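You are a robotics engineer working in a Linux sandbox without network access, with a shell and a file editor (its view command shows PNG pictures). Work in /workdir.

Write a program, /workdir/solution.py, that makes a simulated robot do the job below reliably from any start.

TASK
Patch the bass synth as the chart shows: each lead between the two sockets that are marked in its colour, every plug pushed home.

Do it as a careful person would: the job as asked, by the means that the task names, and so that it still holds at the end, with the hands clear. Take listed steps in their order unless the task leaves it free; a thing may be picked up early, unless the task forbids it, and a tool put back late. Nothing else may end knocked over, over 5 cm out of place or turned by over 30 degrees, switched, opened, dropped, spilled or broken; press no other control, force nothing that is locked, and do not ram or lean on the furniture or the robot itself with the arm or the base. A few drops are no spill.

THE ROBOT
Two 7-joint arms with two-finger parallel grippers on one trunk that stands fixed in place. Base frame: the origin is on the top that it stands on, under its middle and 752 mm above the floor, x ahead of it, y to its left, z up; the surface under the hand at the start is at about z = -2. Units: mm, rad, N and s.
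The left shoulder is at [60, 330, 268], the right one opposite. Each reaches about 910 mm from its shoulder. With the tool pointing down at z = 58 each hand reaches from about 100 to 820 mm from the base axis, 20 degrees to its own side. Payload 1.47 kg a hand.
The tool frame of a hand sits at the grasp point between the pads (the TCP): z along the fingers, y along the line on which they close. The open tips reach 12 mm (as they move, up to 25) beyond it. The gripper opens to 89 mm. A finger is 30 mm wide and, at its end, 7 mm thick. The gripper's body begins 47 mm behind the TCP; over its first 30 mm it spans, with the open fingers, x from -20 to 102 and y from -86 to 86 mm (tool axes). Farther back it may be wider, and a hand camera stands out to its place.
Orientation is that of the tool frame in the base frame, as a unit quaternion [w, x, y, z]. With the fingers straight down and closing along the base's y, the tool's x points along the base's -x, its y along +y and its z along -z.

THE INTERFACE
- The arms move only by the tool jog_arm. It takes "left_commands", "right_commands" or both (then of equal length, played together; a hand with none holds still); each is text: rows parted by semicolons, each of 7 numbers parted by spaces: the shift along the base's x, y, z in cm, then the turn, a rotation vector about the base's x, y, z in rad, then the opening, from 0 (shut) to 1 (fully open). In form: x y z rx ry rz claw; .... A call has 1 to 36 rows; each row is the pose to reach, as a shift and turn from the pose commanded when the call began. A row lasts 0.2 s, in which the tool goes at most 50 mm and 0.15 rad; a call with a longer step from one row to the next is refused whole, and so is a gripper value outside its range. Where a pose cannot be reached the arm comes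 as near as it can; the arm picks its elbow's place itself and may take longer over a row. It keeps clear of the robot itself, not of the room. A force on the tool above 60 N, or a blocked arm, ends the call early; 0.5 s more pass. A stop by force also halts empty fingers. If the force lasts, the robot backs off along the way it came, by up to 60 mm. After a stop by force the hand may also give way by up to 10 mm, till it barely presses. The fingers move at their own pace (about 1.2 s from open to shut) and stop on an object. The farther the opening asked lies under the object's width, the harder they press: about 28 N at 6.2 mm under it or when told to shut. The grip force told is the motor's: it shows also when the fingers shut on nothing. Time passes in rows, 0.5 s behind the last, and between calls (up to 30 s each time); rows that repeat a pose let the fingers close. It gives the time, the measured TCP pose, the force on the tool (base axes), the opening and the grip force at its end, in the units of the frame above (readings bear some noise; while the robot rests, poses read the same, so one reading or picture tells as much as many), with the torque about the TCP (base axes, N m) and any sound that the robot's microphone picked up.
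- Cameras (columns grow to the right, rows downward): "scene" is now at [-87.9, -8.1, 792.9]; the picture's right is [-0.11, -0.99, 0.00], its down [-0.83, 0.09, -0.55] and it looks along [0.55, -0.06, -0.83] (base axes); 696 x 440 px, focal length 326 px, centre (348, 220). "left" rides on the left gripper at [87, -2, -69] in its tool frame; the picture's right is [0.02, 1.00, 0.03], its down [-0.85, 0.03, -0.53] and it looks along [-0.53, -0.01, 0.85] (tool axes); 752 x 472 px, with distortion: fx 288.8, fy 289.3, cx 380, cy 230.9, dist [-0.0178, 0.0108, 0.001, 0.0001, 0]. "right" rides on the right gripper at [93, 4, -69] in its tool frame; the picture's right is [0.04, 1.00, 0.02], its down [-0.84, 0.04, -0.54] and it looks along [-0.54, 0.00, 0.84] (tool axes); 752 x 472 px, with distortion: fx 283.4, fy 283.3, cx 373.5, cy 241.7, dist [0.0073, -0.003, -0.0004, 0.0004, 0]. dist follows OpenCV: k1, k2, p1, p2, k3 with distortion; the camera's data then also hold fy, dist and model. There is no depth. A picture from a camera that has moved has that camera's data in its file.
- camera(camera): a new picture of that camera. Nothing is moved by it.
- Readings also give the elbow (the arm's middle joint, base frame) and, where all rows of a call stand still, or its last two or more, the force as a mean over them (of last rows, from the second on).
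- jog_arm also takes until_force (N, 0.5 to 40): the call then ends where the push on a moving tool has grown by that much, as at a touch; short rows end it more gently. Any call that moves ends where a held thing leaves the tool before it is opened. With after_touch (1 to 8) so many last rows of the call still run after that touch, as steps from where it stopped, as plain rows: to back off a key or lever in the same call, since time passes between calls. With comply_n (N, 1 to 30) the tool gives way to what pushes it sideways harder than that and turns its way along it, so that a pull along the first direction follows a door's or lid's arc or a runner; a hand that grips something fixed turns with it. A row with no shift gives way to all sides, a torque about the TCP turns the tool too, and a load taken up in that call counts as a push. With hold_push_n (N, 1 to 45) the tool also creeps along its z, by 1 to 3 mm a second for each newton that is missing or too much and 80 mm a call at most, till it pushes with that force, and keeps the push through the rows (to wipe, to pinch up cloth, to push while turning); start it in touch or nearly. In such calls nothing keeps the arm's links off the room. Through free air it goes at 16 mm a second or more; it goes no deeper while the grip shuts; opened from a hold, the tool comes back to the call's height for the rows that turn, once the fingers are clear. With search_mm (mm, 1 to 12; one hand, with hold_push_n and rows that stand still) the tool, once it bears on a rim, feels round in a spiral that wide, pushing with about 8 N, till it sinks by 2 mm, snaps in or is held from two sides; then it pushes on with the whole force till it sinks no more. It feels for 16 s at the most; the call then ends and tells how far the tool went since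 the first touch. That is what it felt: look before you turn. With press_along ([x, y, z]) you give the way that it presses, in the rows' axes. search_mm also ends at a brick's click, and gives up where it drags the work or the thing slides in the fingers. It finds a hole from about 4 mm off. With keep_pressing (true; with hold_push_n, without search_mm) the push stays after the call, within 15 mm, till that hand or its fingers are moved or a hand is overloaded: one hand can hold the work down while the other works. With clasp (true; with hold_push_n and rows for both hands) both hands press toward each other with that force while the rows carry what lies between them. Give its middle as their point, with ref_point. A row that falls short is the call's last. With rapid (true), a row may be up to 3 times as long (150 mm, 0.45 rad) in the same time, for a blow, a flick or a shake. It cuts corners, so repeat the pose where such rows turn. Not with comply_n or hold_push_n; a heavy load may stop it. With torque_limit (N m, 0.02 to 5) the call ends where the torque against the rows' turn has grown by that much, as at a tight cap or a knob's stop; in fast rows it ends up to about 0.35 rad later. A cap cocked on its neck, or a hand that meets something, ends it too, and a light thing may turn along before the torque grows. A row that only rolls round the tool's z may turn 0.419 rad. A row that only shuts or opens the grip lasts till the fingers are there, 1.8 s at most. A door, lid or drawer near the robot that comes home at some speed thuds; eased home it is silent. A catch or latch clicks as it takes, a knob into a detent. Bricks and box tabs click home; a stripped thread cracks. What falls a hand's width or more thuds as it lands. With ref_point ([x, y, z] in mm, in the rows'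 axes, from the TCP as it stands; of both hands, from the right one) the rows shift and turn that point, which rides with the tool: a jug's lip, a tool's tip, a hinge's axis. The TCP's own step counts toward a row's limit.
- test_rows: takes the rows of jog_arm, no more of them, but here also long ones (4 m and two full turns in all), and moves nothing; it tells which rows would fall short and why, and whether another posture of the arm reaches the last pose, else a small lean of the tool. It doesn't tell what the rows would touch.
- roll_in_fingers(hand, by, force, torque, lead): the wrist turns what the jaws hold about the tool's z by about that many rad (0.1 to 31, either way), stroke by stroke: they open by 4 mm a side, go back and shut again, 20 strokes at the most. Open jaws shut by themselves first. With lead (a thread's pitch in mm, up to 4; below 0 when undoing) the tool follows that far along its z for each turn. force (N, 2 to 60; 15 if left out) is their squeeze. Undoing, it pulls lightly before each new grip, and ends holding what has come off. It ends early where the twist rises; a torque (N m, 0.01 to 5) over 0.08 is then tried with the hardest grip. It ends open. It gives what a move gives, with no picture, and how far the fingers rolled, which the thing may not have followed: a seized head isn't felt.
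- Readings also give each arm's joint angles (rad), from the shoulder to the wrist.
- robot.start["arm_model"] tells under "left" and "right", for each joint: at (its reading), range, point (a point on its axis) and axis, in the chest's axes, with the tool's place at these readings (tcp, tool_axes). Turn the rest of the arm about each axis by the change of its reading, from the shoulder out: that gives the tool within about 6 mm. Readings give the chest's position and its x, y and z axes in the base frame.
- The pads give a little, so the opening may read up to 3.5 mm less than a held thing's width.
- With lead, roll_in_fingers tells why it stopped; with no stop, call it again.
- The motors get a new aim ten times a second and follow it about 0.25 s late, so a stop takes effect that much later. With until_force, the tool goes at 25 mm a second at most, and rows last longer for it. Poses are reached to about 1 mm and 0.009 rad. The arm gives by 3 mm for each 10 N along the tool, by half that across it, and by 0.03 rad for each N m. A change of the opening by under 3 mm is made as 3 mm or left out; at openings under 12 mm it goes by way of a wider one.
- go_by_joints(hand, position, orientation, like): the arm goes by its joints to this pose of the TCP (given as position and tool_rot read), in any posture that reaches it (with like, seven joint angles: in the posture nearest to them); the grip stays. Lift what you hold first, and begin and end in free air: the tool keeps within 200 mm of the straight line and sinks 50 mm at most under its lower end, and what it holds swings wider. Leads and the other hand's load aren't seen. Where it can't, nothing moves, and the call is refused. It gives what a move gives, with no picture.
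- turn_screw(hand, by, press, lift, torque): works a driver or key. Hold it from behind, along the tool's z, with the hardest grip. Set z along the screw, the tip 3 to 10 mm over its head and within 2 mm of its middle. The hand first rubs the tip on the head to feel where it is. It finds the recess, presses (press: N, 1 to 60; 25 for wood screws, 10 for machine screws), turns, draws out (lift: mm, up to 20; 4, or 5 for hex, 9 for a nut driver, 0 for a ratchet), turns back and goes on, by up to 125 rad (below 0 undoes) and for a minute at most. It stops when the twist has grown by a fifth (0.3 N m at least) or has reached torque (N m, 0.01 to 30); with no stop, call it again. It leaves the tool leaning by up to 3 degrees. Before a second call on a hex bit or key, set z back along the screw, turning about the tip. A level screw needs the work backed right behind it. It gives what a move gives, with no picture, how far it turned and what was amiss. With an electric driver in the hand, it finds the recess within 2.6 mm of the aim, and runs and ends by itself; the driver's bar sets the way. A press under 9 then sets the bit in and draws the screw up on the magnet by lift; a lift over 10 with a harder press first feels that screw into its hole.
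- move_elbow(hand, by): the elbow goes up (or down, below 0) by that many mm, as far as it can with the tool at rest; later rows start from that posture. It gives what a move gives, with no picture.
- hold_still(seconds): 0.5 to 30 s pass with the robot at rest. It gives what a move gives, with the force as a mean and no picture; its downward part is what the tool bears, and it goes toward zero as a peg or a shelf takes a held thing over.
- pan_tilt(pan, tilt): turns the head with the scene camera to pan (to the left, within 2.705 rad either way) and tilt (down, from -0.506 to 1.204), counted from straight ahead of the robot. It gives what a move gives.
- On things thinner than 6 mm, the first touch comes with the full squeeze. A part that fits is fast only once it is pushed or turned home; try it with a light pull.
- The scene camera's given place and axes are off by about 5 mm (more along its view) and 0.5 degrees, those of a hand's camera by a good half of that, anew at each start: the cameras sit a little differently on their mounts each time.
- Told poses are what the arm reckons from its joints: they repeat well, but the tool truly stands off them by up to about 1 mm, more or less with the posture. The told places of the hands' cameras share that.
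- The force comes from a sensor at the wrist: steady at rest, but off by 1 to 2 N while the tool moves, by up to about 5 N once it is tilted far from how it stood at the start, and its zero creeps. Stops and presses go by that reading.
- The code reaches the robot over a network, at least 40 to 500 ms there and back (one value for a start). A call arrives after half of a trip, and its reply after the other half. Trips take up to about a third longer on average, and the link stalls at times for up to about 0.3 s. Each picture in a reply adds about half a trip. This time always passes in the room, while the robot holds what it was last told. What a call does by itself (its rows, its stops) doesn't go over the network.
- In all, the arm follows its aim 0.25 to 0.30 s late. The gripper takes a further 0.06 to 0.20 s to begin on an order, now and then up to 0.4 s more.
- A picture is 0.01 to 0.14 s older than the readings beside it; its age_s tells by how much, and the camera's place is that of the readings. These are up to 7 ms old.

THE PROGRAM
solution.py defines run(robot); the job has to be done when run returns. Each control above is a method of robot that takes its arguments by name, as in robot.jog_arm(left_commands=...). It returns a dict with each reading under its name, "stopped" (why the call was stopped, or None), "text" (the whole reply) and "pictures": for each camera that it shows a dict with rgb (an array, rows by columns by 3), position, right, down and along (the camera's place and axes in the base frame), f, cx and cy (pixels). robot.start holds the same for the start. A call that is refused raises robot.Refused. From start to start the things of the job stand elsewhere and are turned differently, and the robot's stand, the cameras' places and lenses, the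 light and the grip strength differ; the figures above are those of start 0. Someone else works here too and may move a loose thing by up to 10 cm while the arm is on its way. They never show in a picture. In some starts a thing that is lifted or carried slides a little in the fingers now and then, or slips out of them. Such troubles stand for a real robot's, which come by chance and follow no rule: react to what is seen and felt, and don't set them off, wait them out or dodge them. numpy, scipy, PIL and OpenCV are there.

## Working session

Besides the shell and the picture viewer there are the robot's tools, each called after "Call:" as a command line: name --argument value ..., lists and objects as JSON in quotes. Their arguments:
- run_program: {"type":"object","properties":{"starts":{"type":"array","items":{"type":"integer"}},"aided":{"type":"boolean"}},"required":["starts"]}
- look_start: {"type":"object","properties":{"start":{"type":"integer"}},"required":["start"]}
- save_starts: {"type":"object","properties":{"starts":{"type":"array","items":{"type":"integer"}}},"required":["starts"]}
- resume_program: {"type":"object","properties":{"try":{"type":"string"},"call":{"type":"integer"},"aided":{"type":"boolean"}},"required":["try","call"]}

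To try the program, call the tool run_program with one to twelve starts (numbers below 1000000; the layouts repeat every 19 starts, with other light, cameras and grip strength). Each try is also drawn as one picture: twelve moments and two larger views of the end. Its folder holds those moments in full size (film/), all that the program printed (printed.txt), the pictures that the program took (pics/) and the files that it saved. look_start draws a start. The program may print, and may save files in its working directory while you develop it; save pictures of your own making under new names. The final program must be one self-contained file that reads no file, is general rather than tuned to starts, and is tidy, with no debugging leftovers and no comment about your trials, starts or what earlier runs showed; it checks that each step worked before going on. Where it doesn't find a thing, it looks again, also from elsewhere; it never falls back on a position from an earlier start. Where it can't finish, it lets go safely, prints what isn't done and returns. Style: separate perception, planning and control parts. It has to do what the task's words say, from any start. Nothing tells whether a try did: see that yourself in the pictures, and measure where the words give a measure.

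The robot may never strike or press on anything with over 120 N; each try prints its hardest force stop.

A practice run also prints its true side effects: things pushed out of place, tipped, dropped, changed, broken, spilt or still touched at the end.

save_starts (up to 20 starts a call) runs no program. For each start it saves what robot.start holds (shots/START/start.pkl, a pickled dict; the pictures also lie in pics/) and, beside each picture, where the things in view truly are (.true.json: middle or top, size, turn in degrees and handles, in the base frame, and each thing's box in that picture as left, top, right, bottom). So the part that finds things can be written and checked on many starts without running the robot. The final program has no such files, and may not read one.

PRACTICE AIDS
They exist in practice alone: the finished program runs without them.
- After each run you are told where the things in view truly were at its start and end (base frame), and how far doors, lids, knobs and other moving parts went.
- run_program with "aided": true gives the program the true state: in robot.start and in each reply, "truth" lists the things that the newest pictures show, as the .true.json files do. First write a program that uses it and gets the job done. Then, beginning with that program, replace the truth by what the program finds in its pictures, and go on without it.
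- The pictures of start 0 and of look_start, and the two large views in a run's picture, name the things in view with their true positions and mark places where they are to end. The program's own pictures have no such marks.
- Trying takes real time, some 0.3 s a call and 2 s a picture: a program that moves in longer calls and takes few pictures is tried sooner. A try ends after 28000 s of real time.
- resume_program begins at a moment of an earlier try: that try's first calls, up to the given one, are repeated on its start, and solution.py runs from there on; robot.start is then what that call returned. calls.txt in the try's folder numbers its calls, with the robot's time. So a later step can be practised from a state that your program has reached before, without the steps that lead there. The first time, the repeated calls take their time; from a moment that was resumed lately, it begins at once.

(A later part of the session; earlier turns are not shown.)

```bash
cd /workdir && ls && wc -l src/* && cat src/00_head.py src/40_survey.py
```

```text
__pycache__
build.sh
chk.py
dg.py
dg2.py
dg3.py
e.py
ed.py
exp
lg.py
lib.py
mk.sh
mkworlds.py
mont.py
off.py
pics
runs
seg.sh
shots
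sim.py
simall.sh
solution.py
src
src_old1
src_old2
src_old3
src_old4
src_old5
start0
t1.py
t10.py
t11.py
t12.py
t13.py
t14.py
t15.py
t16.py
t17.py
t18.py
t19.py
t2.py
t20.py
t21.py
t22.py
t23.py
t24.py
t25.py
t26.py
t27.py
t3.py
t4.py
t5.py
t6.py
t7.py
t8.py
t9.py
tl.py
tq.py
tz.py
v
   191 src/00_head.py
   131 src/10_view.py
   195 src/11_panel.py
    88 src/12_chart.py
   165 src/13_plugs.py
   280 src/20_kin.py
   233 src/21_plan.py
   183 src/30_arm.py
    81 src/40_survey.py
   329 src/50_hand.py
   175 src/60_job.py
  2051 total
"""Patch the bass synth as its chart shows.

The hands first survey the panel and read the chart.  For each lead, one hand
then picks up a plug and lifts it until the other plug hangs free.  The second
hand takes that one out of the air, feels it into its socket and pushes it home;
the first hand does the same with its own.  A last look checks all the plugs.

Units are mm, N and degrees, except for joint angles (rad).
"""
import itertools
from collections import Counter
from contextlib import suppress
from dataclasses import dataclass, field, replace

import cv2
import numpy as np
from scipy import ndimage
from scipy.linalg import block_diag
from scipy.optimize import least_squares, linear_sum_assignment
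from scipy.spatial import cKDTree
from scipy.spatial.distance import cdist
from scipy.spatial.transform import Rotation

SIDES = {"left": 1, "right": -1}
HUES = {"red": 2, "orange": 24, "yellow": 46, "green": 141, "blue": 215, "purple": 270}

# Proportions of the synth and its leads at scale 1; the scale is measured.
# Panel coordinates start amid the sockets: v toward the front, u along the rows.
SOCKETS = list(itertools.product(range(2), range(7)))
SOCKET_VU = np.array([[58.0 * (row - 0.5), 40.0 * (col - 3)] for row, col in SOCKETS])
KNOB_VU = np.array([[-107.0, 55.0 * k] for k in range(-2, 3)])
RING_RADIUS, KNOB_RADIUS, KNOB_HEIGHT = 9.0, 13.0, 22.0
CASE_BACK, CASE_FRONT, CASE_HALF, CASE_HEIGHT = -152.0, 70.0, 162.0, 62.0
CHEEK_WIDTH, CHEEK_RISE = 12.0, 4.0
PIN, BARREL, SLEEVE, BARREL_RADIUS = 30.0, 28.0, 12.0, 7.0
CORD, DETENT = 375.0, 12.0

FULL_OPENING = 89.0
FINGER_HALF = 15.0


class Setback(Exception):
    """A step did not work; the job goes on from what is seen next."""


# ------------------------------------------------------------------ geometry

X, Y, Z = np.eye(3)


def norm(v):
    return np.linalg.norm(v, axis=-1)


def unit(v):
    v = np.asarray(v, float)
    return v / np.maximum(norm(v), 1e-9)[..., None]


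def turn(axis, degrees):
    return Rotation.from_rotvec(unit(axis) * np.radians(degrees)).as_matrix()


def rotvec(matrix):
    return Rotation.from_matrix(matrix).as_rotvec()


def heading(degrees):
    angle = np.radians(degrees)
    return np.stack([np.cos(angle), np.sin(angle), 0 * angle], -1)


def azimuth(v):
    return np.degrees(np.arctan2(v[..., 1], v[..., 0]))


def wrap(degrees):
    return (degrees + 180) % 360 - 180


def ramp(value, low, high):
    return np.clip((value - low) / (high - low), 0, 1)


def attitude(facing, tilt):
    """Tool axes with the camera's side toward `facing` and the fingers swung that way by `tilt`."""
    return turn(Z, facing - 180) @ turn(Y, tilt) @ np.diag([-1.0, 1.0, -1.0])


@dataclass
class Pose:
    p: np.ndarray
    R: np.ndarray

    def shifted(self, by):
        return Pose(self.p + by, self.R)

    def swivelled(self, degrees):
        return Pose(self.p, turn(Z, degrees) @ self.R)

    def to_base(self, points):
        return points @ self.R.T + self.p

    def to_local(self, points):
        return (points - self.p) @ self.R

    def toward(self, other, share):
        step = Rotation.from_rotvec(rotvec(other.R @ self.R.T) * share).as_matrix()
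        return Pose(self.p + (other.p - self.p) * share, step @ self.R)


@dataclass
class Plug:
    """The middle of a plug's barrel and the direction of its pin."""
    centre: np.ndarray
    axis: np.ndarray
    quality: float = 0.0

    def to_base(self, pose):
        return Plug(pose.to_base(self.centre), pose.R @ self.axis, self.quality)

    def to_local(self, pose):
        return Plug(pose.to_local(self.centre), self.axis @ pose.R, self.quality)


@dataclass
class Synth:
    origin: np.ndarray
    yaw: float
    scale: float

    @property
    def frame(self):
        return Pose(self.origin, turn(Z, self.yaw))

    def point(self, vu, height=0.0):
        vu = np.asarray(vu, float)
        local = np.concatenate([vu, np.full(vu.shape[:-1] + (1,), height)], -1)
        return self.frame.to_base(local * self.scale)

    def socket(self, name):
        return self.point(SOCKET_VU[SOCKETS.index(name)])

    def upright(self, name, gap):
        """A plug over the named socket, with that gap under its barrel."""
        return Plug(self.socket(name) + (gap + self.scale * BARREL / 2) * Z, -Z)

    def outside(self, points):
        """Level distance from the case's outline, negative within it."""
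        local = self.frame.to_local(points)
        dv = abs(local[..., 0] - self.scale * (CASE_FRONT + CASE_BACK) / 2)
        dv = dv - self.scale * (CASE_FRONT - CASE_BACK) / 2
        return corner_distance(dv, abs(local[..., 1]) - self.scale * CASE_HALF)

    def hides(self, points, eye):
        """Whether the case stands between the points and the eye."""
        top = self.origin[2] + CHEEK_RISE * self.scale
        share = np.clip((top - points[..., 2:]) / (eye[2] - points[..., 2:]), 0, 1)
        crossed = [self.outside(points + part * share * (eye - points)) < 0 for part in (0.5, 1)]
        return (points[..., 2] < self.origin[2]) & (crossed[0] | crossed[1])


def corner_distance(a, b):
    """Signed distance from the region where two distances, square to each other, are negative."""
    return np.hypot(np.maximum(a, 0), np.maximum(b, 0)) + np.minimum(np.maximum(a, b), 0)


def fingertip(opening):
    """How far the fingers reach beyond the TCP."""
    return 24.5 - 12.5 * (max(opening - 20, 0) / 69) ** 2


def hand_parts(opening):
    """The hand as convex blocks, each between two rectangles (x0, x1, y0, y1, z) of the tool frame."""
    half, tip = opening / 2, fingertip(opening)
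    blocks = []
    for s in (1, -1):
        blocks += [
            [(-15, 15, s * half, s * (half + 7), tip), (-15, 15, s * half, s * (half + 7), tip - 40)],
            [(-9, 9, s * half, s * (half + 13), tip - 8), (-15, 15, s * half, s * (half + 14), tip - 40)],
            [(-15, 15, s * (half + 3), s * (half + 19), tip - 40), (-15, 15, s * 12, s * (half + 19), -47)],
            [(-7, 7, s * (half + 8), s * (half + 19), tip - 44), (-7, 7, s * 30, s * (66 + half / 2.2), -45)],
            [(-7, 7, s * 30, s * (66 + half / 2.2), -45), (-7, 7, s * 30, s * (52 + half / 1.3), -72)]]
    blocks += [
        [(-29, 29, -54, 54, -47), (-40, 40, -52, 52, -160)],
        [(-39, 39, -39, 55, -160), (-39, 39, -39, 55, -200)],
        [(-60, -30, -16, 16, -83), (-60, -30, -16, 16, -123)],
        [(92, 104, -17, 17, -64), (74, 117, -17, 17, -84)],
        [(74, 117, -17, 17, -84), (30, 45, -6, 6, -130)]]
    return [np.array([[[[x, y, z] for x in (x0, x1)] for y in (y0, y1)] for x0, x1, y0, y1, z in block], float)
            for block in blocks]


class Survey:
    """Finds the synth, reads the chart and calibrates the hand cameras."""

    # Distance, facing (for the left hand; mirrored for the right) and tilt of the views of the panel.
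    PANEL_VIEWS = [(200, -130, 35), (190, 165, -10), (310, 95, -12), (210, 80, 30), (310, 20, 30)]

    def __init__(self, robot, arms, world):
        self.robot, self.arms, self.world = robot, arms, world

    def run(self):
        """Fill in what is known of the world; gives the look of the panel."""
        world = self.world
        world.synth = self.spot_synth()
        near, far = sorted(self.arms, key=lambda arm: -arm.sign * world.synth.origin[1])
        if far.pose.p[1] * far.sign < 300:
            far.park()
        chart_views = self.view_chart(near)
        far.parked = False
        far.park()
        panel_views = self.view_panel(near)
        near.park()
        panel_views += self.view_panel(far)
        rough = next(filter(None, (find_synth(view, world.synth.origin[2]) for view in panel_views)), world.synth)
        world.synth, calibrations = fit_survey(panel_views, rough)
        world.table = world.synth.origin[2] - CASE_HEIGHT * world.scale
        for arm in self.arms:
            arm.calibration = calibrations[arm.side]
        for view in chart_views:
            view.calibrate(near.calibration)
        world.chart = read_chart(chart_views) or world.chart
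        for colour in world.chart.patch:
            world.loose[colour] = np.concatenate([lead_points(view, colour, world.synth) for view in panel_views])
        return PanelPrint(panel_views, world.synth)

    def spot_synth(self):
        z = self.world.table + CASE_HEIGHT
        pictures = self.robot.start["pictures"]
        views = [View(pictures[arm.side], arm.side, arm.pose) for arm in self.arms] + [View(pictures["scene"])]
        for view in views:
            if synth := find_synth(view, z):
                return synth
        for pan in (0.0, 0.35, -0.35):
            self.robot.pan_tilt(pan=pan, tilt=0.9)
            for arm in self.arms:
                arm.move(arm.pose.shifted([0, 60 * arm.sign, 25]))
            scene = View(self.robot.camera(camera="scene")["pictures"]["scene"])
            for view in [scene] + [arm.look() for arm in self.arms]:
                if synth := find_synth(view, z):
                    return synth
        raise Setback("the synth was not found")

    def view_chart(self, arm):
        """Look behind the synth until two pictures agree on the chart."""
        behind = self.world.synth.point([-270, 0], 25)
        views = []
        for sideways, facing, distance in ((0, 175, 300), (0, 155, 320), (-1, 170, 360), (1, 170, 360), (-1, 150, 400)):
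            target = behind * [1, 0.5, 1] + 90 * sideways * arm.sign * Y
            facings = -arm.sign * (facing - np.array([0, 8, 16]))
            try:
                arm.travel(arm.planner.viewpoints(target, [distance], facings, [58, 50]))
            except Setback:
                continue
            views.append(arm.look())
            self.world.chart = read_chart(views)
            if self.world.chart:
                return views
        raise Setback("the chart could not be read")

    def view_panel(self, arm):
        views = []
        for distance, facing, tilt in self.PANEL_VIEWS:
            facings = arm.sign * (facing + np.array([0, -15, 15, -30, 30]))
            try:
                arm.travel(arm.planner.viewpoints(self.world.synth.origin, [distance, distance + 30], facings,
                                                  [tilt, tilt + 12, tilt - 12]))
            except Setback:
                continue
            views.append(arm.look())
        return views
```

```bash
cd /workdir && cat src/20_kin.py
```

```text
# ------------------------------------------------------------------ planning

class Kinematics:
    """One arm's joints; all methods take many postures at once."""

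    LINK_RADII = np.repeat([65.0, 65.0, 60.0, 55.0, 52.0, 45.0, 72.0, 38.0], 4)

    def __init__(self, model, chest):
        self.rest = np.array(model["at"])
        self.low, self.high = np.array(model["range"]).T
        self.points = chest.to_base(np.array(model["point"]))
        self.axes = unit(model["axis"]) @ chest.R.T
        tool_axes = Rotation.from_matrix(np.array(model["tool_axes"]).T).as_matrix()
        self.tool = Pose(chest.to_base(np.array(model["tcp"])), chest.R @ tool_axes)

    def forward(self, q):
        """TCP positions, tool axes, and the points and axes of the joints."""
        R, t = np.tile(np.eye(3), (len(q), 1, 1)), np.zeros((len(q), 3))
        points, axes = [], []
        for angle, point, axis in zip((q - self.rest).T, self.points, self.axes):
            points.append(R @ point + t)
            axes.append(R @ axis)
            R = R @ Rotation.from_rotvec(angle[:, None] * axis).as_matrix()
            t = points[-1] - R @ point
        return R @ self.tool.p + t, R @ self.tool.R, np.stack(points, 1), np.stack(axes, 1)

    def poses(self, q):
        return list(map(Pose, *self.forward(q)[:2]))

    def solve(self, poses, q, rounds=40, relax=True):
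        """Postures near q that reach the poses, and whether each does.

        To relax is to keep q's roll of the upper arm and shun the joints' ends, which a jogged arm does not do.
        """
        goal_p, goal_R = np.array([pose.p for pose in poses]), np.array([pose.R for pose in poses])
        seed = q
        for left in range(rounds, 0, -1):
            p, R, points, axes = self.forward(q)
            error = np.c_[(goal_p - p) / 300, rotvec(goal_R @ R.transpose(0, 2, 1))]
            effect = np.concatenate([np.cross(axes, p[:, None] - points) / 300, axes], 2)
            crowded = np.maximum(q - self.high + 0.45, 0) + np.minimum(q - self.low - 0.45, 0)
            wish = (-0.6 * crowded + 0.3 * (seed - q) * (np.arange(7) == 2)) * (relax and left > 6)
            rest = error - np.einsum("nij,ni->nj", effect, wish)
            gram = effect.transpose(0, 2, 1) @ effect + 2e-3 * np.eye(6)
            step = wish + (effect @ np.linalg.solve(gram, rest[..., None]))[..., 0]
            step /= np.maximum(abs(step).max(1, keepdims=True) / 0.4, 1)
            q = np.clip(q + step, self.low + 0.12, self.high - 0.12)
        return q, (norm(error) < 0.004) & (q[:, 3] > 0.6)

    def seeds(self, pose, rolls):
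        """Rough postures for the pose; rolling the upper arm turns the shoulder's housing elsewhere."""
        swing = np.radians(azimuth(pose.p - 200 * pose.R[:, 2] - self.points[0])) * self.axes[0, 2]
        return [[swing - roll, 0.2 * np.cos(roll), roll, 1.9, twist, 1.1, spin]
                for roll in rolls for twist in (-0.7, 0.7) for spin in (-2.2, 0, 2.2) if roll == 0 or swing < 0.3]

    def links(self, q):
        """Centres of the balls of LINK_RADII that cover the arm; the last four are the shoulder's housing."""
        _, R, points, axes = self.forward(q)
        shoulder, upper, elbow, wrist, flange = (points[:, k] for k in (0, 2, 3, 5, 6))
        along = np.einsum("ni,ni->n", elbow - wrist, axes[:, 4])[:, None] * axes[:, 4]
        chain = [(2 * shoulder + upper) / 3, upper, elbow, wrist + 0.7 * along, wrist, flange - 97 * R[..., 2], flange]
        housing = shoulder - 72 * np.sign(shoulder[:, 1:2]) * axes[:, 1]
        rise = unit(upper - shoulder)
        pairs = list(zip(chain, chain[1:])) + [(wrist, wrist), (housing - 40 * rise, housing + 120 * rise)]
        return np.stack([a + (b - a) * share for a, b in pairs for share in (0.25, 0.5, 0.75, 1)], 1)

    def strain(self, q):
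        """How awkward postures are: near a joint's end, stretched, or with the elbow swung aside."""
        room = np.minimum(q - self.low, self.high - q).min(-1)
        aside = 0.25 * abs(q[..., 2]) + 2 * abs(np.sin(q[..., 1]) * np.sin(q[..., 2]))
        return 4 * np.maximum(0.4 - room, 0) + 2 * np.maximum(1 - q[..., 3], 0) + aside


def joint_distance(a, b):
    return norm((a - b) * [1, 1, 1, 1, 0.7, 0.7, 0.7])


def shortfall(room, wanted):
    """By how much a way has less room than is wanted and than it has at its ends; each row is one step."""
    least = room.reshape(len(room), -1).min(1)
    return max(min(wanted, least[0], least[-1]) - least.min(), 0)


def hand_points(opening, coarse=False):
    """Points all over the hand's surface, densest on the fingers."""
    points = []
    for block in hand_parts(opening):
        spacing = 35 if coarse else 5 if block[..., 2].max() > 0 else 12
        ticks = [np.linspace(0, 1, 2 + int(norm(np.diff(block, axis=k)).max() / spacing)) for k in range(3)]
        shares = np.array([s for s in itertools.product(*ticks) if 0 in s or 1 in s])
        weights = np.stack([1 - shares, shares], -1)
        points.append(np.einsum("ni,nj,nk,ijkd->nd", *weights.transpose(1, 0, 2), block))
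    return np.concatenate(points)


HAND_OUTLINE, HAND_SURFACE = hand_points(50, coarse=True), hand_points(24)


@dataclass
class World:
    """What is known of the work place.

    `filled` are the sockets with a plug in them, `home` or not; `hanging` is where a lead hangs from a hand;
    `loose` has points of each lead that still lies on the table.
    """
    table: float
    synth: Synth = None
    chart: Chart = None
    filled: set = field(default_factory=set)
    home: set = field(default_factory=set)
    hanging: np.ndarray = None
    loose: dict = field(default_factory=dict)

    @property
    def scale(self):
        return self.synth.scale

    def vacate(self, socket):
        self.filled.discard(socket)
        self.home.discard(socket)

    def tether(self, socket):
        """Where the cord ties the plug for that socket once its other plug is in, and how far it reaches."""
        partner = self.chart.partner(socket)
        return (self.synth.upright(partner, 40).centre, 0.78 * CORD * self.scale) if partner in self.filled else None

    def floor(self, points):
        """Height of the table or the panel, whichever lies under the points."""
        return np.where(self.synth.outside(points) < 0, self.synth.origin[2], self.table)

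    def distance(self, points):
        """Distance from the synth, its knobs, the plugs standing in it and the chart."""
        synth, scale = self.synth, self.scale
        local = synth.frame.to_local(points)
        outside = synth.outside(points)
        cheeks = np.maximum(outside, scale * (CASE_HALF - CHEEK_WIDTH) - abs(local[..., 1]))
        least = np.minimum(corner_distance(outside, local[..., 2] + 5),
                           corner_distance(cheeks, local[..., 2] - scale * CHEEK_RISE))
        plugs = SOCKET_VU[[SOCKETS.index(name) for name in self.filled]]
        for places, radius, height in ((KNOB_VU, KNOB_RADIUS + 3, KNOB_HEIGHT + 3),
                                       (plugs, BARREL_RADIUS, BARREL + SLEEVE)):
            if len(places):
                level = cKDTree(places * scale).query(local[..., :2])[0] - radius * scale
                least = np.minimum(least, corner_distance(level, local[..., 2] - height * scale))
        if self.chart is not None:
            least = np.minimum(least, self.chart.distance(points) - 5 - 7 * ramp(points[..., 2], 80, 200))
        return least

    def room(self, pose, socket=None):
        """The clearance of a hand that works down among the things, on the plug in that socket if one is named."""
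        points = pose.to_base(HAND_SURFACE)
        others = replace(self, filled=self.filled - {socket})
        return min(others.distance(points).min(), points[:, 2].min() - self.table + 5)

    def headroom(self, points):
        """Distance from all that a hand in passing keeps clear of, arching cords included."""
        least = np.minimum(self.distance(points), points[..., 2] - self.table - 30)
        for socket in self.filled:
            least = np.minimum(least, norm(points - self.synth.upright(socket, 0).centre) - self.scale * CORD / 2)
        return least

    def clear_of_cords(self, pose, direction=Z):
        """The first pose along the direction from which the hand can pass freely."""
        lifts = np.outer(np.arange(0, 300, 10), direction)
        clear = self.headroom(pose.to_base(HAND_OUTLINE) + lifts[:, None]).min(1) > 10
        return pose.shifted(lifts[clear.argmax() if clear.any() else -1])


@dataclass
class Course:
    """Poses that an arm can pass through in a row, with its postures at the two ends."""
    poses: list
    first: np.ndarray
    last: np.ndarray
    cost: float
    detail: object


class Planner:
    """Finds postures and ways for one arm."""

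    def __init__(self, side, kinematics, world):
        self.sign, self.kinematics, self.world = SIDES[side], kinematics, world
        self.other_arm = None

    def arm_clearance(self, q):
        """The clearance of the arm, and that of its shoulder's housing, which may come close to the chart."""
        links = self.kinematics.links(q)
        distance = np.minimum(self.world.distance(links), links[..., 2] - self.world.table)
        distance = np.minimum(distance, self.other_arm.distance(links) - 20)
        distance -= Kinematics.LINK_RADII
        return distance[:, :-4].min(1), distance[:, -4:].min(1)

    def courses(self, options):
        """All ways for the arm to follow the options, each (poses, cost, detail) with as many poses."""
        chart = self.world.chart
        rolls = (0, -0.6, -2.6) if chart and chart.distance(self.kinematics.points[0]) < 135 else (0,)
        trials = [(option, seed) for option in options for seed in self.kinematics.seeds(option[0][-1], rolls)]
        if not trials:
            return []
        q, postures, works = np.array([seed for _, seed in trials]), [], True
        for k in reversed(range(len(options[0][0]))):
            poses = [option[0][k] for option, _ in trials]
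            q, reached = self.kinematics.solve(poses, q, 10 if postures else 40, relax=not postures)
            works = works & reached & (abs(q - postures[-1]).max(1) < 1.2 if postures else True)
            postures.append(q)
        clearance, housing = np.min([self.arm_clearance(q) for q in postures], 0)
        effort = self.kinematics.strain(np.array(postures)).max(0)
        effort += 1.5 * ramp(clearance, 45, 5) + 3 * ramp(housing, 6, -4)
        found, known = [], set()
        for k in np.flatnonzero(works & (clearance > 5)):
            poses, cost, detail = trials[k][0]
            key = (id(poses), *np.round(postures[0][k] / 0.4))
            if key not in known:
                known.add(key)
                found.append(Course(poses, postures[-1][k], postures[0][k], cost + effort[k], detail))
        return found

    def risk(self, postures, tether):
        """What speaks against going straight through the postures; a tether (point, length) limits the way."""
        world = self.world
        q = np.concatenate([np.linspace(a, b, 4 + int(joint_distance(a, b) / 0.18))
                            for a, b in zip(postures, postures[1:])])
        p, R, _, _ = self.kinematics.forward(q)
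        hand = HAND_OUTLINE @ R.transpose(0, 2, 1) + p[:, None]
        clearance, housing = self.arm_clearance(q)
        solids = [clearance, world.distance(hand), hand[..., 2] - world.table, self.other_arm.distance(hand)]
        if any(shortfall(room, 8) > 2 for room in solids):
            return np.inf
        risk = sum(shortfall(room, 25) for room in solids) / 8
        risk += shortfall(housing, 0) / 2 + shortfall(world.headroom(hand), 15) / 8
        if world.hanging is not None:
            risk += shortfall(norm((hand - world.hanging)[..., :2]), 70) / 5
        if tether is not None:
            winding = norm(rotvec(R[1:] @ R[:-1].transpose(0, 2, 1))).sum()
            risk += shortfall(tether[1] - norm(p - tether[0]), 0) / 8 + 5 * max(winding - 2.8, 0)
        return risk

    def detours(self, start, end, count):
        """Ways from one posture to another with that many stops: over the straight way, or off it at random."""
        if not count:
            return [[start, end]]
        between = np.linspace(start, end, 5)[[[2], [1, 3], [0, 2, 4]][count - 1]]
        p, R, _, _ = self.kinematics.forward(between)
        line = np.linspace(*self.kinematics.forward(np.array([start, end]))[0], 5)[[[2], [1, 3], [0, 2, 4]][count - 1]]
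        choices = [self.kinematics.solve(list(map(Pose, places + lift * Z, R)), between, 16)[0]
                   for lift in (0, 40, 90, 160) for places in (line, p)]
        aside = np.random.default_rng(count).normal(0, 0.4, (12, 1, 7))
        choices += list(np.clip(between + aside, self.kinematics.low + 0.2, self.kinematics.high - 0.2))
        return [[start, *stops, end] for stops in choices if stops[:, 3].min() > 0.5]

    @staticmethod
    def effort(course, way, tether):
        """The cost of a course with the way to it; a hand tied by a cord must not go a long way round."""
        return course.cost + (0.8 if tether else 0.3) * sum(map(joint_distance, way, way[1:]))

    def best_way(self, start, courses, tether):
        """The best of the courses for an arm in that posture, and the postures that lead to it."""
        courses = sorted(courses, key=lambda course: self.effort(course, [start, course.first], tether))
        best, least = (None, []), np.inf
        for count, course in itertools.product(range(4), courses[:10]):
            if self.effort(course, [start, course.first], tether) + 0.4 * count < least:
                for way in self.detours(start, course.first, count):
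                    cost = self.effort(course, way, tether) + 0.4 * count
                    if cost < least and (cost := cost + self.risk(way, tether)) < least:
                        best, least = (course, way), cost
        return best

    def viewpoints(self, target, distances, facings, tilts):
        """Poses that put the target amid the free part of the picture; earlier choices are preferred."""
        options = []
        for choice in itertools.product(enumerate(distances), enumerate(facings), enumerate(tilts)):
            ranks, (distance, facing, tilt) = zip(*choice)
            R = attitude(facing, tilt)
            pose = Pose(target - R @ [90 - 0.29 * distance, 0, 0.956 * distance - 69], R)
            if self.world.headroom(pose.to_base(HAND_OUTLINE)).min() > 15:
                options.append(([pose], 0.5 * sum(ranks), None))
        return self.courses(options)
```

```bash
cd /workdir && cat src/30_arm.py src/60_job.py; cat sim.py
```

```text
# ------------------------------------------------------------------- control

class Arm:
    """Moves one arm and takes its pictures.

    `aim` is the pose last commanded, `held` the plug in the fingers, in the tool's frame;
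    `force` and `moment` have come to act on the tool since the last tare; `snapped` tells if a snap was heard since.
    """

    TUG = 4.0

    def __init__(self, robot, side, world):
        self.robot, self.side, self.sign = robot, side, SIDES[side]
        chest = Pose(np.array(robot.start["chest position"]), np.array(robot.start["chest axes"]).T)
        self.kinematics = Kinematics(robot.start["arm_model"][side], chest)
        self.planner = PlugPlanner(side, self.kinematics, world)
        self.calibration, self.idle, self.snapped, self.text = Calibration(), np.zeros(6), False, ""
        self._note(robot.start)
        self.aim, self.opening, self.held, self.parked = self.pose, FULL_OPENING, None, False

    @property
    def other(self):
        return self.planner.other_arm

    def _note(self, reply):
        w, x, y, z = reply[f"{self.side}_tool_rot"]
        self.pose = Pose(np.array(reply[f"{self.side}_position"]), Rotation.from_quat([x, y, z, w]).as_matrix())
        self.q = np.array(reply[f"{self.side}_joint angles"])
        self.load = np.r_[reply[f"{self.side}_force"], reply[f"{self.side}_moment"]]
        self.force, self.moment = np.split(self.load - self.idle, 2)
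        self.width = reply[f"{self.side}_gripper_width"]

    def tare(self):
        self.idle, self.force, self.moment, self.snapped = self.load, np.zeros(3), np.zeros(3), False

    def _call(self, control, **arguments):
        """Use one of the robot's controls; true if it ran to its end."""
        reply = control(**arguments)
        self.text = reply["text"]
        self.snapped |= "snap" in self.text
        for arm in (self, self.other):
            arm._note(reply)
        for arm in (self, self.other):
            if arm.held and arm.width < 9:
                arm.held, self.aim, self.other.aim = None, self.pose, self.other.pose
                raise Setback("a plug slipped out of the fingers")
        return not (reply["stopped"] or "out of reach" in self.text)

    def _rows(self, poses):
        rows = [[*(pose.p - self.aim.p) / 10, *rotvec(pose.R @ self.aim.R.T), self.opening / FULL_OPENING]
                for pose in poses]
        return "; ".join(" ".join(f"{value:.5f}" for value in row) for row in rows)

    def distance(self, points):
        """How far the points are from this arm and its hand, less a margin."""
        links = cdist(points.reshape(-1, 3), self.kinematics.links(self.q[None])[0]) - Kinematics.LINK_RADII
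        hand = cKDTree(self.pose.to_base(HAND_OUTLINE)).query(points, distance_upper_bound=200)[0]
        return np.minimum(links.min(1).reshape(hand.shape), hand) - 15

    def look(self):
        picture = self.robot.camera(camera=self.side)["pictures"][self.side]
        view = View(picture, self.side, self.pose, self.width)
        view.calibrate(self.calibration)
        if self.planner.world.chart:
            view.overlook(self.planner.world.chart.drawing)
        return view

    def jog(self, *poses, opening=None, step=30.0, rest=0, escorted=False, **how):
        """Go straight through the poses and stay for `rest` rows; true if nothing cut the move short.

        If escorted, and the other hand holds the same lead, that one shifts along.
        """
        if opening is not None:
            self.opening = opening
        path, self.parked = [], False
        for start, end in zip((self.aim,) + poses, poses or (self.aim,)):
            count = int(max(norm(end.p - start.p) / step, norm(rotvec(end.R @ start.R.T)) / 0.11)) + 1
            path += [start.toward(end, (k + 1) / count) for k in range(count)]
        path += path[-1:] * rest
        for first in range(0, len(path), 36):
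            parts = {self: path[first:first + 36]}
            if escorted and self.held and self.other.held:
                parts[self.other] = [self.other.aim.shifted(pose.p - self.aim.p) for pose in parts[self]]
            commands = {f"{arm.side}_commands": arm._rows(part) for arm, part in parts.items()}
            done = self._call(self.robot.jog_arm, **commands, **how)
            for arm, part in parts.items():
                arm.aim = part[-1] if done else arm.pose
            if not done:
                return False
        return True

    def move(self, *poses, **how):
        """Like jog, from free air: what the arm stands off its aim is made up for."""
        self.aim = self.pose
        return self.jog(*poses, **how)

    def ease(self, *poses, **how):
        """Like move, but slowly, and stopping at a touch or at the tug of a cord."""
        return self.move(*poses, until_force=self.TUG, **how)

    def press(self, height, force, stride):
        """Go straight down or up with up to that force, giving way sideways; true if the height or a snap ends it."""
        way, snapped = np.sign(height - self.pose.p[2]), self.snapped
        for _ in range(25):
            before, step = self.pose.p[2], min(stride, 0.5 * (force + way * self.force[2]))
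            freely = self.jog(self.aim.shifted(0.3 * self.force * [1, 1, 0] + way * step * Z), rest=1)
            if way * (self.pose.p[2] - height) > 0 or self.snapped != snapped:
                return True
            if not freely or abs(self.pose.p[2] - before) < 0.15 and -way * self.force[2] > 0.75 * force:
                break
        return False

    def grip(self, opening):
        if opening != self.opening:
            self.jog(opening=opening)

    def rise(self, direction=Z):
        """Draw the hand out of the cords; one that has caught on it is slipped off sideways."""
        for attempt in range(10):
            clear = self.planner.world.clear_of_cords(self.pose, direction)
            if norm(clear.p - self.pose.p) < 15 or self.ease(clear, escorted=True):
                return
            slack = self.pose.shifted(-8 * direction)
            self.ease(slack, escorted=True)
            self.ease(slack.shifted(-40 * turn(Z, 110 * attempt) @ behind(slack)), escorted=True)
        raise Setback(f"the {self.side} hand is caught in the cords")

    def swing(self, q, pose):
        """Go by the joints to the pose in that posture; false if the robot can't."""
        x, y, z, w = Rotation.from_matrix(pose.R).as_quat().tolist()
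        try:
            done = self._call(self.robot.go_by_joints, hand=self.side, position=pose.p.tolist(),
                              orientation=[w, x, y, z], like=q.tolist())
        except self.robot.Refused:
            return False
        self.aim, self.parked = self.pose, False
        return done

    def glide(self, q, pose, escorted=False):
        """Like swing, but gently enough for a lead in the fingers."""
        start = self.pose
        if self.ease(*self.kinematics.poses(np.linspace(self.q, q, 4)[1:-1]), pose, escorted=escorted):
            if abs(q - self.q).max() > 0.3:
                self.swing(q, pose)
            return True
        if "out of reach" in self.text:
            return False
        self.ease(start.toward(self.pose, max(1 - 30 / (1 + norm(start.p - self.pose.p)), 0)), escorted=escorted)
        raise Setback("the lead has caught on something")

    def travel(self, courses, tether=None, **how):
        """Go to the beginning of the best of the courses that can be reached, and return that one."""
        if not self.held:
            self.rise()
        go, strides = (self.glide, np.full(7, 0.8)) if self.held else (self.swing, np.r_[np.full(6, 0.95), 7])
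        for _ in range(4):
            course, way = self.planner.best_way(self.q, courses, tether)
            if course is None:
                break
            stops = np.concatenate([np.linspace(a, b, 2 + int(max(abs(b - a) / strides)))[1:]
                                    for a, b in zip(way, way[1:])])
            poses = self.kinematics.poses(stops)[:-1] + course.poses[:1]
            if all(go(q, pose, **how) for q, pose in zip(stops, poses)):
                return course
            courses = [other for other in courses if other is not course]
        raise Setback(f"the {self.side} arm found no way")

    def park(self):
        """Draw the arm back to its own side, as far out as there is room."""
        if not self.parked:
            places = (480, 400, 320) if self.planner.world.chart else (280,)
            self.travel(self.planner.courses([
                ([Pose(np.array([320.0, out * self.sign, 340.0]), attitude(facing, 0))], -out / 300, None)
                for out in places for facing in range(0, 360, 60)]))
            self.parked = True


def both_arms(robot, world):
    left, right = (Arm(robot, side, world) for side in SIDES)
    left.planner.other_arm, right.planner.other_arm = right, left
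    return [left, right]


class Lead:
    """Gets one lead into its sockets, choosing each step by where its two plugs are."""

    SETBACKS = 12
    # Where a lead is looked for, in panel coordinates.
    PLACES = [(v, side * u) for v, u in ((-70, 290), (-170, 420), (-50, 60), (20, 400), (-260, 280))
              for side in (1, -1)]

    def __init__(self, arms, world, panel, colour):
        self.arms, self.world, self.colour = arms, world, colour
        self.sockets, self.last_seen = world.chart.patch[colour], world.synth.origin
        self.steps = Handling(world, panel, colour)

    @property
    def done(self):
        return self.world.home.issuperset(self.sockets)

    def patch(self):
        setbacks = 0
        for _ in range(5 * self.SETBACKS):
            if self.done or setbacks == self.SETBACKS:
                break
            try:
                self.next_step()
            except Setback as setback:
                print(f"{self.colour} lead: {setback}")
                setbacks += 1
                self.withdraw()
        self.empty_hands()

    def holders(self):
        """The arms that hold a plug, the lower one first."""
        return sorted((arm for arm in self.arms if arm.held), key=lambda arm: arm.pose.p[2])

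    def empty_sockets(self):
        return [socket for socket in self.sockets if socket not in self.world.filled]

    def next_step(self):
        world, steps, holders, empty = self.world, self.steps, self.holders(), self.empty_sockets()
        filled = sorted(world.filled.intersection(self.sockets), key=lambda socket: socket in world.home)
        tries = 3 if len(holders) == 1 else 2
        if not empty and steps.misses[filled[0]] < 2:
            arm = self.arm_for(filled[0])
            arm.other.park()
            steps.push_home(arm, filled[0], steps.reach_round(arm, filled[0]))
            steps.back_out(arm)
        elif holders and (steps.misses[holders[0]] >= tries or not all(can_insert(arm.held) for arm in holders)):
            self.free_hand(holders[0])
        elif holders and len(holders) == len(empty):
            socket = self.first_of(empty, holders[0])
            steps.push_home(holders[0], socket, steps.insert(holders[0], socket))
            steps.back_out(holders[0])
        elif holders:
            steps.hand_over(holders[0], self.first_of(empty, holders[0].other))
        elif filled:
            steps.pull_out(self.arm_for(filled[0]), filled[0])
        else:
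            steps.pick_up(*self.find_loose_plug())

    @staticmethod
    def first_of(sockets, catcher):
        """The socket for the caught plug: the cord is twisted least if that is to the front and to the far side."""
        return max(sockets, key=lambda socket: socket[0] - 1.2 * catcher.sign * socket[1])

    def arm_for(self, socket):
        """The arm on whose side of the panel the socket is."""
        return max(self.arms, key=lambda arm: arm.sign * (socket[1] - 3 + self.world.synth.origin[1] / 1000))

    def free_hand(self, arm):
        """Give up the hold on a plug without dropping the lead."""
        if arm.other.held:
            self.steps.hand_back(arm)
        elif len(self.empty_sockets()) == 1:
            self.steps.abandon(arm, *self.empty_sockets())
        else:
            self.steps.set_down(arm)

    def empty_hands(self):
        for arm in self.holders():
            with suppress(Setback):
                self.free_hand(arm)
            if arm.held:
                arm.held = None
                arm.ease(arm.pose.shifted((self.world.floor(arm.pose.p) + 30 - arm.pose.p[2]) * Z))
                self.steps.let_go(arm)

    def find_loose_plug(self):
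        """Look over one place after another until a plug shows that can be taken; gives the arm and its courses."""
        if len(self.world.loose.get(self.colour, [])):
            self.last_seen = np.median(self.world.loose[self.colour], 0)
        places = self.world.synth.point(self.PLACES, -CASE_HEIGHT)
        for place in sorted(places, key=lambda place: norm(place - self.last_seen)):
            arm = max(self.arms, key=lambda arm: arm.sign * place[1])
            arm.other.park()
            arm.rise()
            arm.grip(FULL_OPENING)
            views = []
            for shift in np.outer([1, -1], [30, 45 * arm.sign, 0]):
                with suppress(Setback):
                    facings = arm.sign * np.array([0, -25, 25, 60, -60])
                    arm.travel(arm.planner.viewpoints(place + shift, [340, 380, 440], facings, [20, 10]))
                    views.append(arm.look())
            if views:
                self.steps.follow_synth(*views)
                plugs = self.steps.finder(*views).lying()[:2]
                plugs = [plug for plug in plugs if plug.quality > max(0.6, plugs[0].quality - 0.2)]
                if courses := arm.planner.grasps(plugs, views, self.steps.tried):
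                    self.last_seen = place
                    return arm, courses
        raise Setback("no plug shows that a hand can take")

    def withdraw(self):
        """After a setback, bring the hands up out of the things."""
        for arm in sorted(self.arms, key=lambda arm: arm.pose.p[2]):
            with suppress(Setback):
                arm.rise()


def patching_order(patch):
    """The colours so that plugs stand in the way of few sockets still to be filled; front sockets come first."""
    order = []

    def rank(colour):
        waiting = {socket for other in patch if other != colour and other not in order for socket in patch[other]}
        hindered = sum((1, col) in waiting for row, col in patch[colour] if row == 0)
        return hindered, -sum(row for row, _ in patch[colour]), min(patch[colour])

    while len(order) < len(patch):
        order.append(min((colour for colour in patch if colour not in order), key=rank))
    return order


def inspect(arms, world, leads):
    """Look at the patch from several sides; a plug that isn't seen to be home no longer counts as such."""
    views = []
    for arm, facing in itertools.product(arms, (-170, 110, 60)):
        with suppress(Setback):
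            arm.other.park()
            arm.rise()
            arm.grip(FULL_OPENING)
            facings = arm.sign * (facing + np.array([0, -15, 15]))
            arm.travel(arm.planner.viewpoints(world.synth.origin + 20 * Z, [300, 330, 360], facings, [-20, -10]))
            views.append(arm.look())
    if len(views) > 2 and leads[0].steps.follow_synth(*views):
        for lead in leads:
            for socket in lead.sockets:
                if all(lead.steps.gap_under(view, socket) > 8 for view in views):
                    world.home.discard(socket)


def patch_synth(robot, arms, world):
    """Do the job; gives the colours of the leads that are not done."""
    panel = Survey(robot, arms, world).run()
    leads = [Lead(arms, world, panel, colour) for colour in patching_order(world.chart.patch)]
    for _ in range(3):
        if not all(lead.done for lead in leads):
            for lead in leads:
                lead.patch()
            inspect(arms, world, leads)
    return [lead.colour for lead in leads if not lead.done]


def run(robot):
    world = World(table=0.0)
    arms = both_arms(robot, world)
    try:
        missing = patch_synth(robot, arms, world)
        print(f"Not patched: {', '.join(missing)}." if missing else "All leads are patched.")
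    except Setback as setback:
        print(f"Nothing is patched: {setback}.")
    for arm in arms:
        with suppress(Setback):
            arm.park()
"""Kinematic dry run of the whole job with true positions in place of perception."""
import os; os.environ['OMP_NUM_THREADS']=os.environ['OPENBLAS_NUM_THREADS']='1'
from off import *
import lib, traceback, resource
D=pickle.load(open('v/worlds.pkl','rb')); W=worlds()
VERB=os.environ.get('V')
def jac(K,q):
    p,R,pts,ax=K.forward(q[None]); return p[0],R[0],np.concatenate([np.cross(ax[0],p[0]-pts[0])/300,ax[0]],1).T
class Sim:
    class Refused(Exception): pass
    def __init__(s,k,world):
        s.start=start_of(k); s.w=world; s.notes={}; s.calls=0; s.time=0
        chest=Pose(np.array(s.start["chest position"]),np.eye(3))
        s.K={a:Kinematics(s.start['arm_model'][a],chest) for a in SIDES}
        s.q={a:np.array(s.start[a+'_joint angles']) for a in SIDES}; s.aim={a:s.pose(a) for a in SIDES}; s.width={a:89. for a in SIDES}; s.tag=''
    def pose(s,a): p,R,_=jac(s.K[a],s.q[a]); return Pose(p,R)
    def reply(s,text=''):
        r=dict(text=text,stopped=None); s.calls+=1; s.time+=1
        for a in SIDES:
            P=s.pose(a); x,y,z,w=Rotation.from_matrix(P.R).as_quat()
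            r.update({a+'_position':P.p,a+'_tool_rot':[w,x,y,z],a+'_joint angles':s.q[a].copy(),a+'_force':[0,0,0],a+'_moment':[0,0,0],a+'_gripper_width':s.width[a]})
        if VERB: print('  ',s.tag,s.who(4),*[f'{a[0]} {r[a+"_position"].round()} {s.q[a]}' for a in s.moved],text)
        return r
    def who(s,n=1):
        return '<'.join([f.name for f in traceback.extract_stack()[::-1] if f.filename.endswith('lib.py') and f.name not in (('jog','move','ease','_call','<genexpr>')+(('glide','swing','travel') if n==1 else ()))][:n])
    def note(s,key,v,lim):
        if v<lim and v<s.notes.get((s.tag,key),(1e9,))[0]: s.notes[s.tag,key]=(v,s.who())
    def check(s,moved):
        L={a:s.K[a].links(s.q[a][None])[0] for a in SIDES}; P={a:s.pose(a) for a in SIDES}; r=Kinematics.LINK_RADII
        H={a:P[a].to_base(HAND_OUTLINE) for a in SIDES}; R=np.r_[r,np.zeros(len(HAND_OUTLINE[::3]))]
        A,B=(np.r_[L[a],H[a][::3]] for a in SIDES)
        s.note('arms',(norm(A[:,None]-B)-R[:,None]-R).min(),10)
        for a in moved:
            d=s.w.chart.distance(L[a])-12-r; s.note('housing',d[-4:].min(),-6)
            s.note('link',(s.w.distance(L[a])-r)[:-4].min(),0)
            h=P[a].to_base(HAND_SURFACE[::5]); s.note('hand',min(replace(s.w,filled=set()).distance(h).min(),h[:,2].min()-s.w.table+6),0)
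            if s.who() in('park','dangle','hand_over','find_loose_plug','watch','catch','inspect'): s.note('cords',replace(s.w,table=-99).headroom(h).min(),-15)
            arm=s.arms[a]
            if arm.held:
                if a in s.prev: s.wind[a]+=np.degrees(rotvec(P[a].R@s.prev[a].T))[2]
                s.prev[a]=P[a].R
                teth=s.w.tether(s.lead.empty_sockets()[0]) if s.lead.empty_sockets() else None; tied=arm.other.held or teth
                if not tied: s.wind[a]=0
                s.note('wind',-abs(s.wind[a]),-130)
                if arm.other.held: s.note('taut',CORD*s.w.scale+60-norm(P['left'].p-P['right'].p),0)
                elif tied: s.note('tether',0.9*CORD*s.w.scale-norm(P[a].p-teth[0]),-10)
            else: s.prev.pop(a,0); s.wind[a]=0
    def jog_arm(s,until_force=None,**k):
        rows={a:np.array([[float(x) for x in r.split()] for r in k[a+'_commands'].split(';')]) for a in SIDES if a+'_commands' in k}
        base=dict(s.aim); text=''; s.moved=list(rows)
        for i in range(len(rows[s.moved[0]])):
            for a in rows:
                r=rows[a][i]; g=Pose(base[a].p+10*r[:3],Rotation.from_rotvec(r[3:6]).as_matrix()@base[a].R); q=s.q[a]; K=s.K[a]
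                s.time+=max(.2,norm(g.p-s.aim[a].p)/25*bool(until_force))/len(rows)
                for _ in range(12):
                    p,R,J=jac(K,q); e=np.r_[(g.p-p)/300,rotvec(g.R@R.T)]
                    if norm(e)<3e-4: break
                    st=J.T@np.linalg.solve(J@J.T+1e-3*np.eye(6),e); free=~((q+st>K.high-.03)|(q+st<K.low+.03))
                    if not free.all(): J=J*free; st=J.T@np.linalg.solve(J@J.T+1e-2*np.eye(6),e)
                    q=np.clip(q+st/max(1,abs(st).max()/.2),K.low+.03,K.high-.03)
                s.q[a]=q; s.aim[a]=g; s.width[a]=max(r[6]*89,14*s.w.scale)
                if norm(e)>.02: text='out of reach'; s.note('reach',-norm(e)*300,0)
            if i%2==0 or i==len(rows[a])-1: s.check(rows)
            if text:
                s.aim={a:s.pose(a) for a in SIDES}; break
        return s.reply(text)
    def go_by_joints(s,hand,position,orientation,like):
        w,x,y,z=orientation; g=Pose(np.array(position),Rotation.from_quat([x,y,z,w]).as_matrix()); q=np.array(like); s.moved=[hand]
        for _ in range(8):
            p,R,J=jac(s.K[hand],q); q=q+J.T@np.linalg.solve(J@J.T+1e-3*np.eye(6),np.r_[(g.p-p)/300,rotvec(g.R@R.T)])
        s.time+=abs(q-s.q[hand]).max()
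        for x in np.linspace(s.q[hand],q,2+int(abs(q-s.q[hand]).max()/.15)): s.q[hand]=x; s.check([hand])
        s.aim[hand]=s.pose(hand); return s.reply()
class Finder:
    def __init__(s,*a,**k): pass
    def lying(s): return list(S.plugs[S.lead.colour])
    def again(s,p): return p
    def hanging(s,spot):
        if not hasattr(S,'hang') or norm(S.hang[0]-spot)>0: S.hang=(spot,Plug(spot+rng.normal(0,[9,9,12])+[6,0,3],unit(rng.normal(0,[.05,.05,0])-Z),.9))
        return S.hang[1]
    def ranged(s,p): return replace(p,quality=.9)
    def shifted(s,p,*a): return replace(p,quality=.9)
class NoView:
    camera=Pose(np.zeros(3),np.eye(3))
lib.PlugFinder=Finder; lib.finger_room=lambda v,p:(28,0.); Arm.look=lambda s:NoView
Handling.follow_synth=lambda s,*v:True
def push_home(s,arm,socket,facing):
    arm.move(hand_on(s.world.synth.upright(socket,0),arm.planner.push_seat(arm.q,socket,facing),facing)); s.world.home.add(socket)
Handling.push_home=push_home; Handling.gap_under=lambda s,v,k:0.
def feel(s,arm,t):
    arm.move(t)
    if rng.random()<FAIL: raise Setback('(forced)')
Handling.feel_for_hole=feel
Handling.sink=staticmethod(lambda arm,m,h:arm.move(arm.pose.shifted((h-arm.pose.p[2])*Z)))
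_watch=Handling.watch
def watch(s,*a):
    if rng.random()<FAIL: raise Setback('(forced)')
    return _watch(s,*a)
Handling.watch=watch
Arm.press=lambda s,h,f,st:s.move(s.pose.shifted((max(h-s.pose.p[2],-10))*Z))
_let=Handling.let_go
def let_go(s,arm):
    if S.who()=='set_down':
        p=arm.held.to_base(arm.pose); S.plugs[s.colour]=[Plug(np.r_[p.centre[:2],s.world.table+7*s.world.scale],heading(azimuth(p.axis)+rng.normal(0,8)),.95)]; S.note('setdown',-1,0)
    _let(s,arm)
Handling.let_go=let_go
FAIL=float(os.environ.get('F',0))
def trial(n):
    global S,rng
    k=n%19; rng=np.random.default_rng(n); w=replace(W[k],filled=set(),home=set(),loose={}); P=dict(D[k]['plugs'])
    P['purple']=[(o+np.mean([x[0] for x in P['orange']],0)-np.mean([x[0] for x in P['blue']],0),a) for o,a in P['orange']]
    T=turn(Z,rng.normal(0,4)*(n>18)); sh=rng.normal(0,[12,20,0])*(n>18); o=w.synth.origin
    w.synth=Synth(o+sh,azimuth(T@heading(w.synth.yaw)),w.scale)
    S=Sim(k,w); S.prev={}; S.wind={a:0 for a in SIDES}
    S.plugs={c:[Plug(np.r_[(o+sh+T@(p-o))[:2],w.table+7*w.scale],heading(azimuth(T@a)+rng.normal(0,8)*(n>18)),rng.uniform(.85,.97)) for p,a in v] for c,v in P.items()}
    w.loose={c:np.array([p.centre-t*p.axis for p in v for t in range(-30,190,10)]) for c,v in S.plugs.items()}
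    arms=both_arms(S,w); S.arms={a.side:a for a in arms}; out=[]
    lib.print=lambda x:out.append(x.replace(' lead: ',':')+'@'+[f.name for f in traceback.extract_tb(sys.exc_info()[2]) if f.name!='travel'][-1]) if 'forced' not in x else None
    leads=[Lead(arms,w,None,c) for c in patching_order(w.chart.patch)]; S.lead=leads[0]
    t=time.time()
    for a in sorted(arms,key=lambda a:-a.sign*a.pose.p[1]): a.park()
    for S.lead in leads:
        S.tag=S.lead.colour[0]; S.lead.patch()
    S.tag='end'; inspect(arms,w,leads)
    for a in arms: a.park()
    print(n,'OK' if all(l.done for l in leads) else 'FAILED',f'{S.calls}c {S.time:.0f}s cpu{time.time()-t:.0f} {resource.getrusage(0).ru_maxrss//1024}MB',*[f'{t}:{key}={v:.0f}@{who}' for (t,key),(v,who) in S.notes.items()],*[f'[{x}]x{out.count(x)}' for x in dict.fromkeys(out)],flush=True)
if __name__=='__main__':
    for n in map(int,sys.argv[1:]): trial(n)
```

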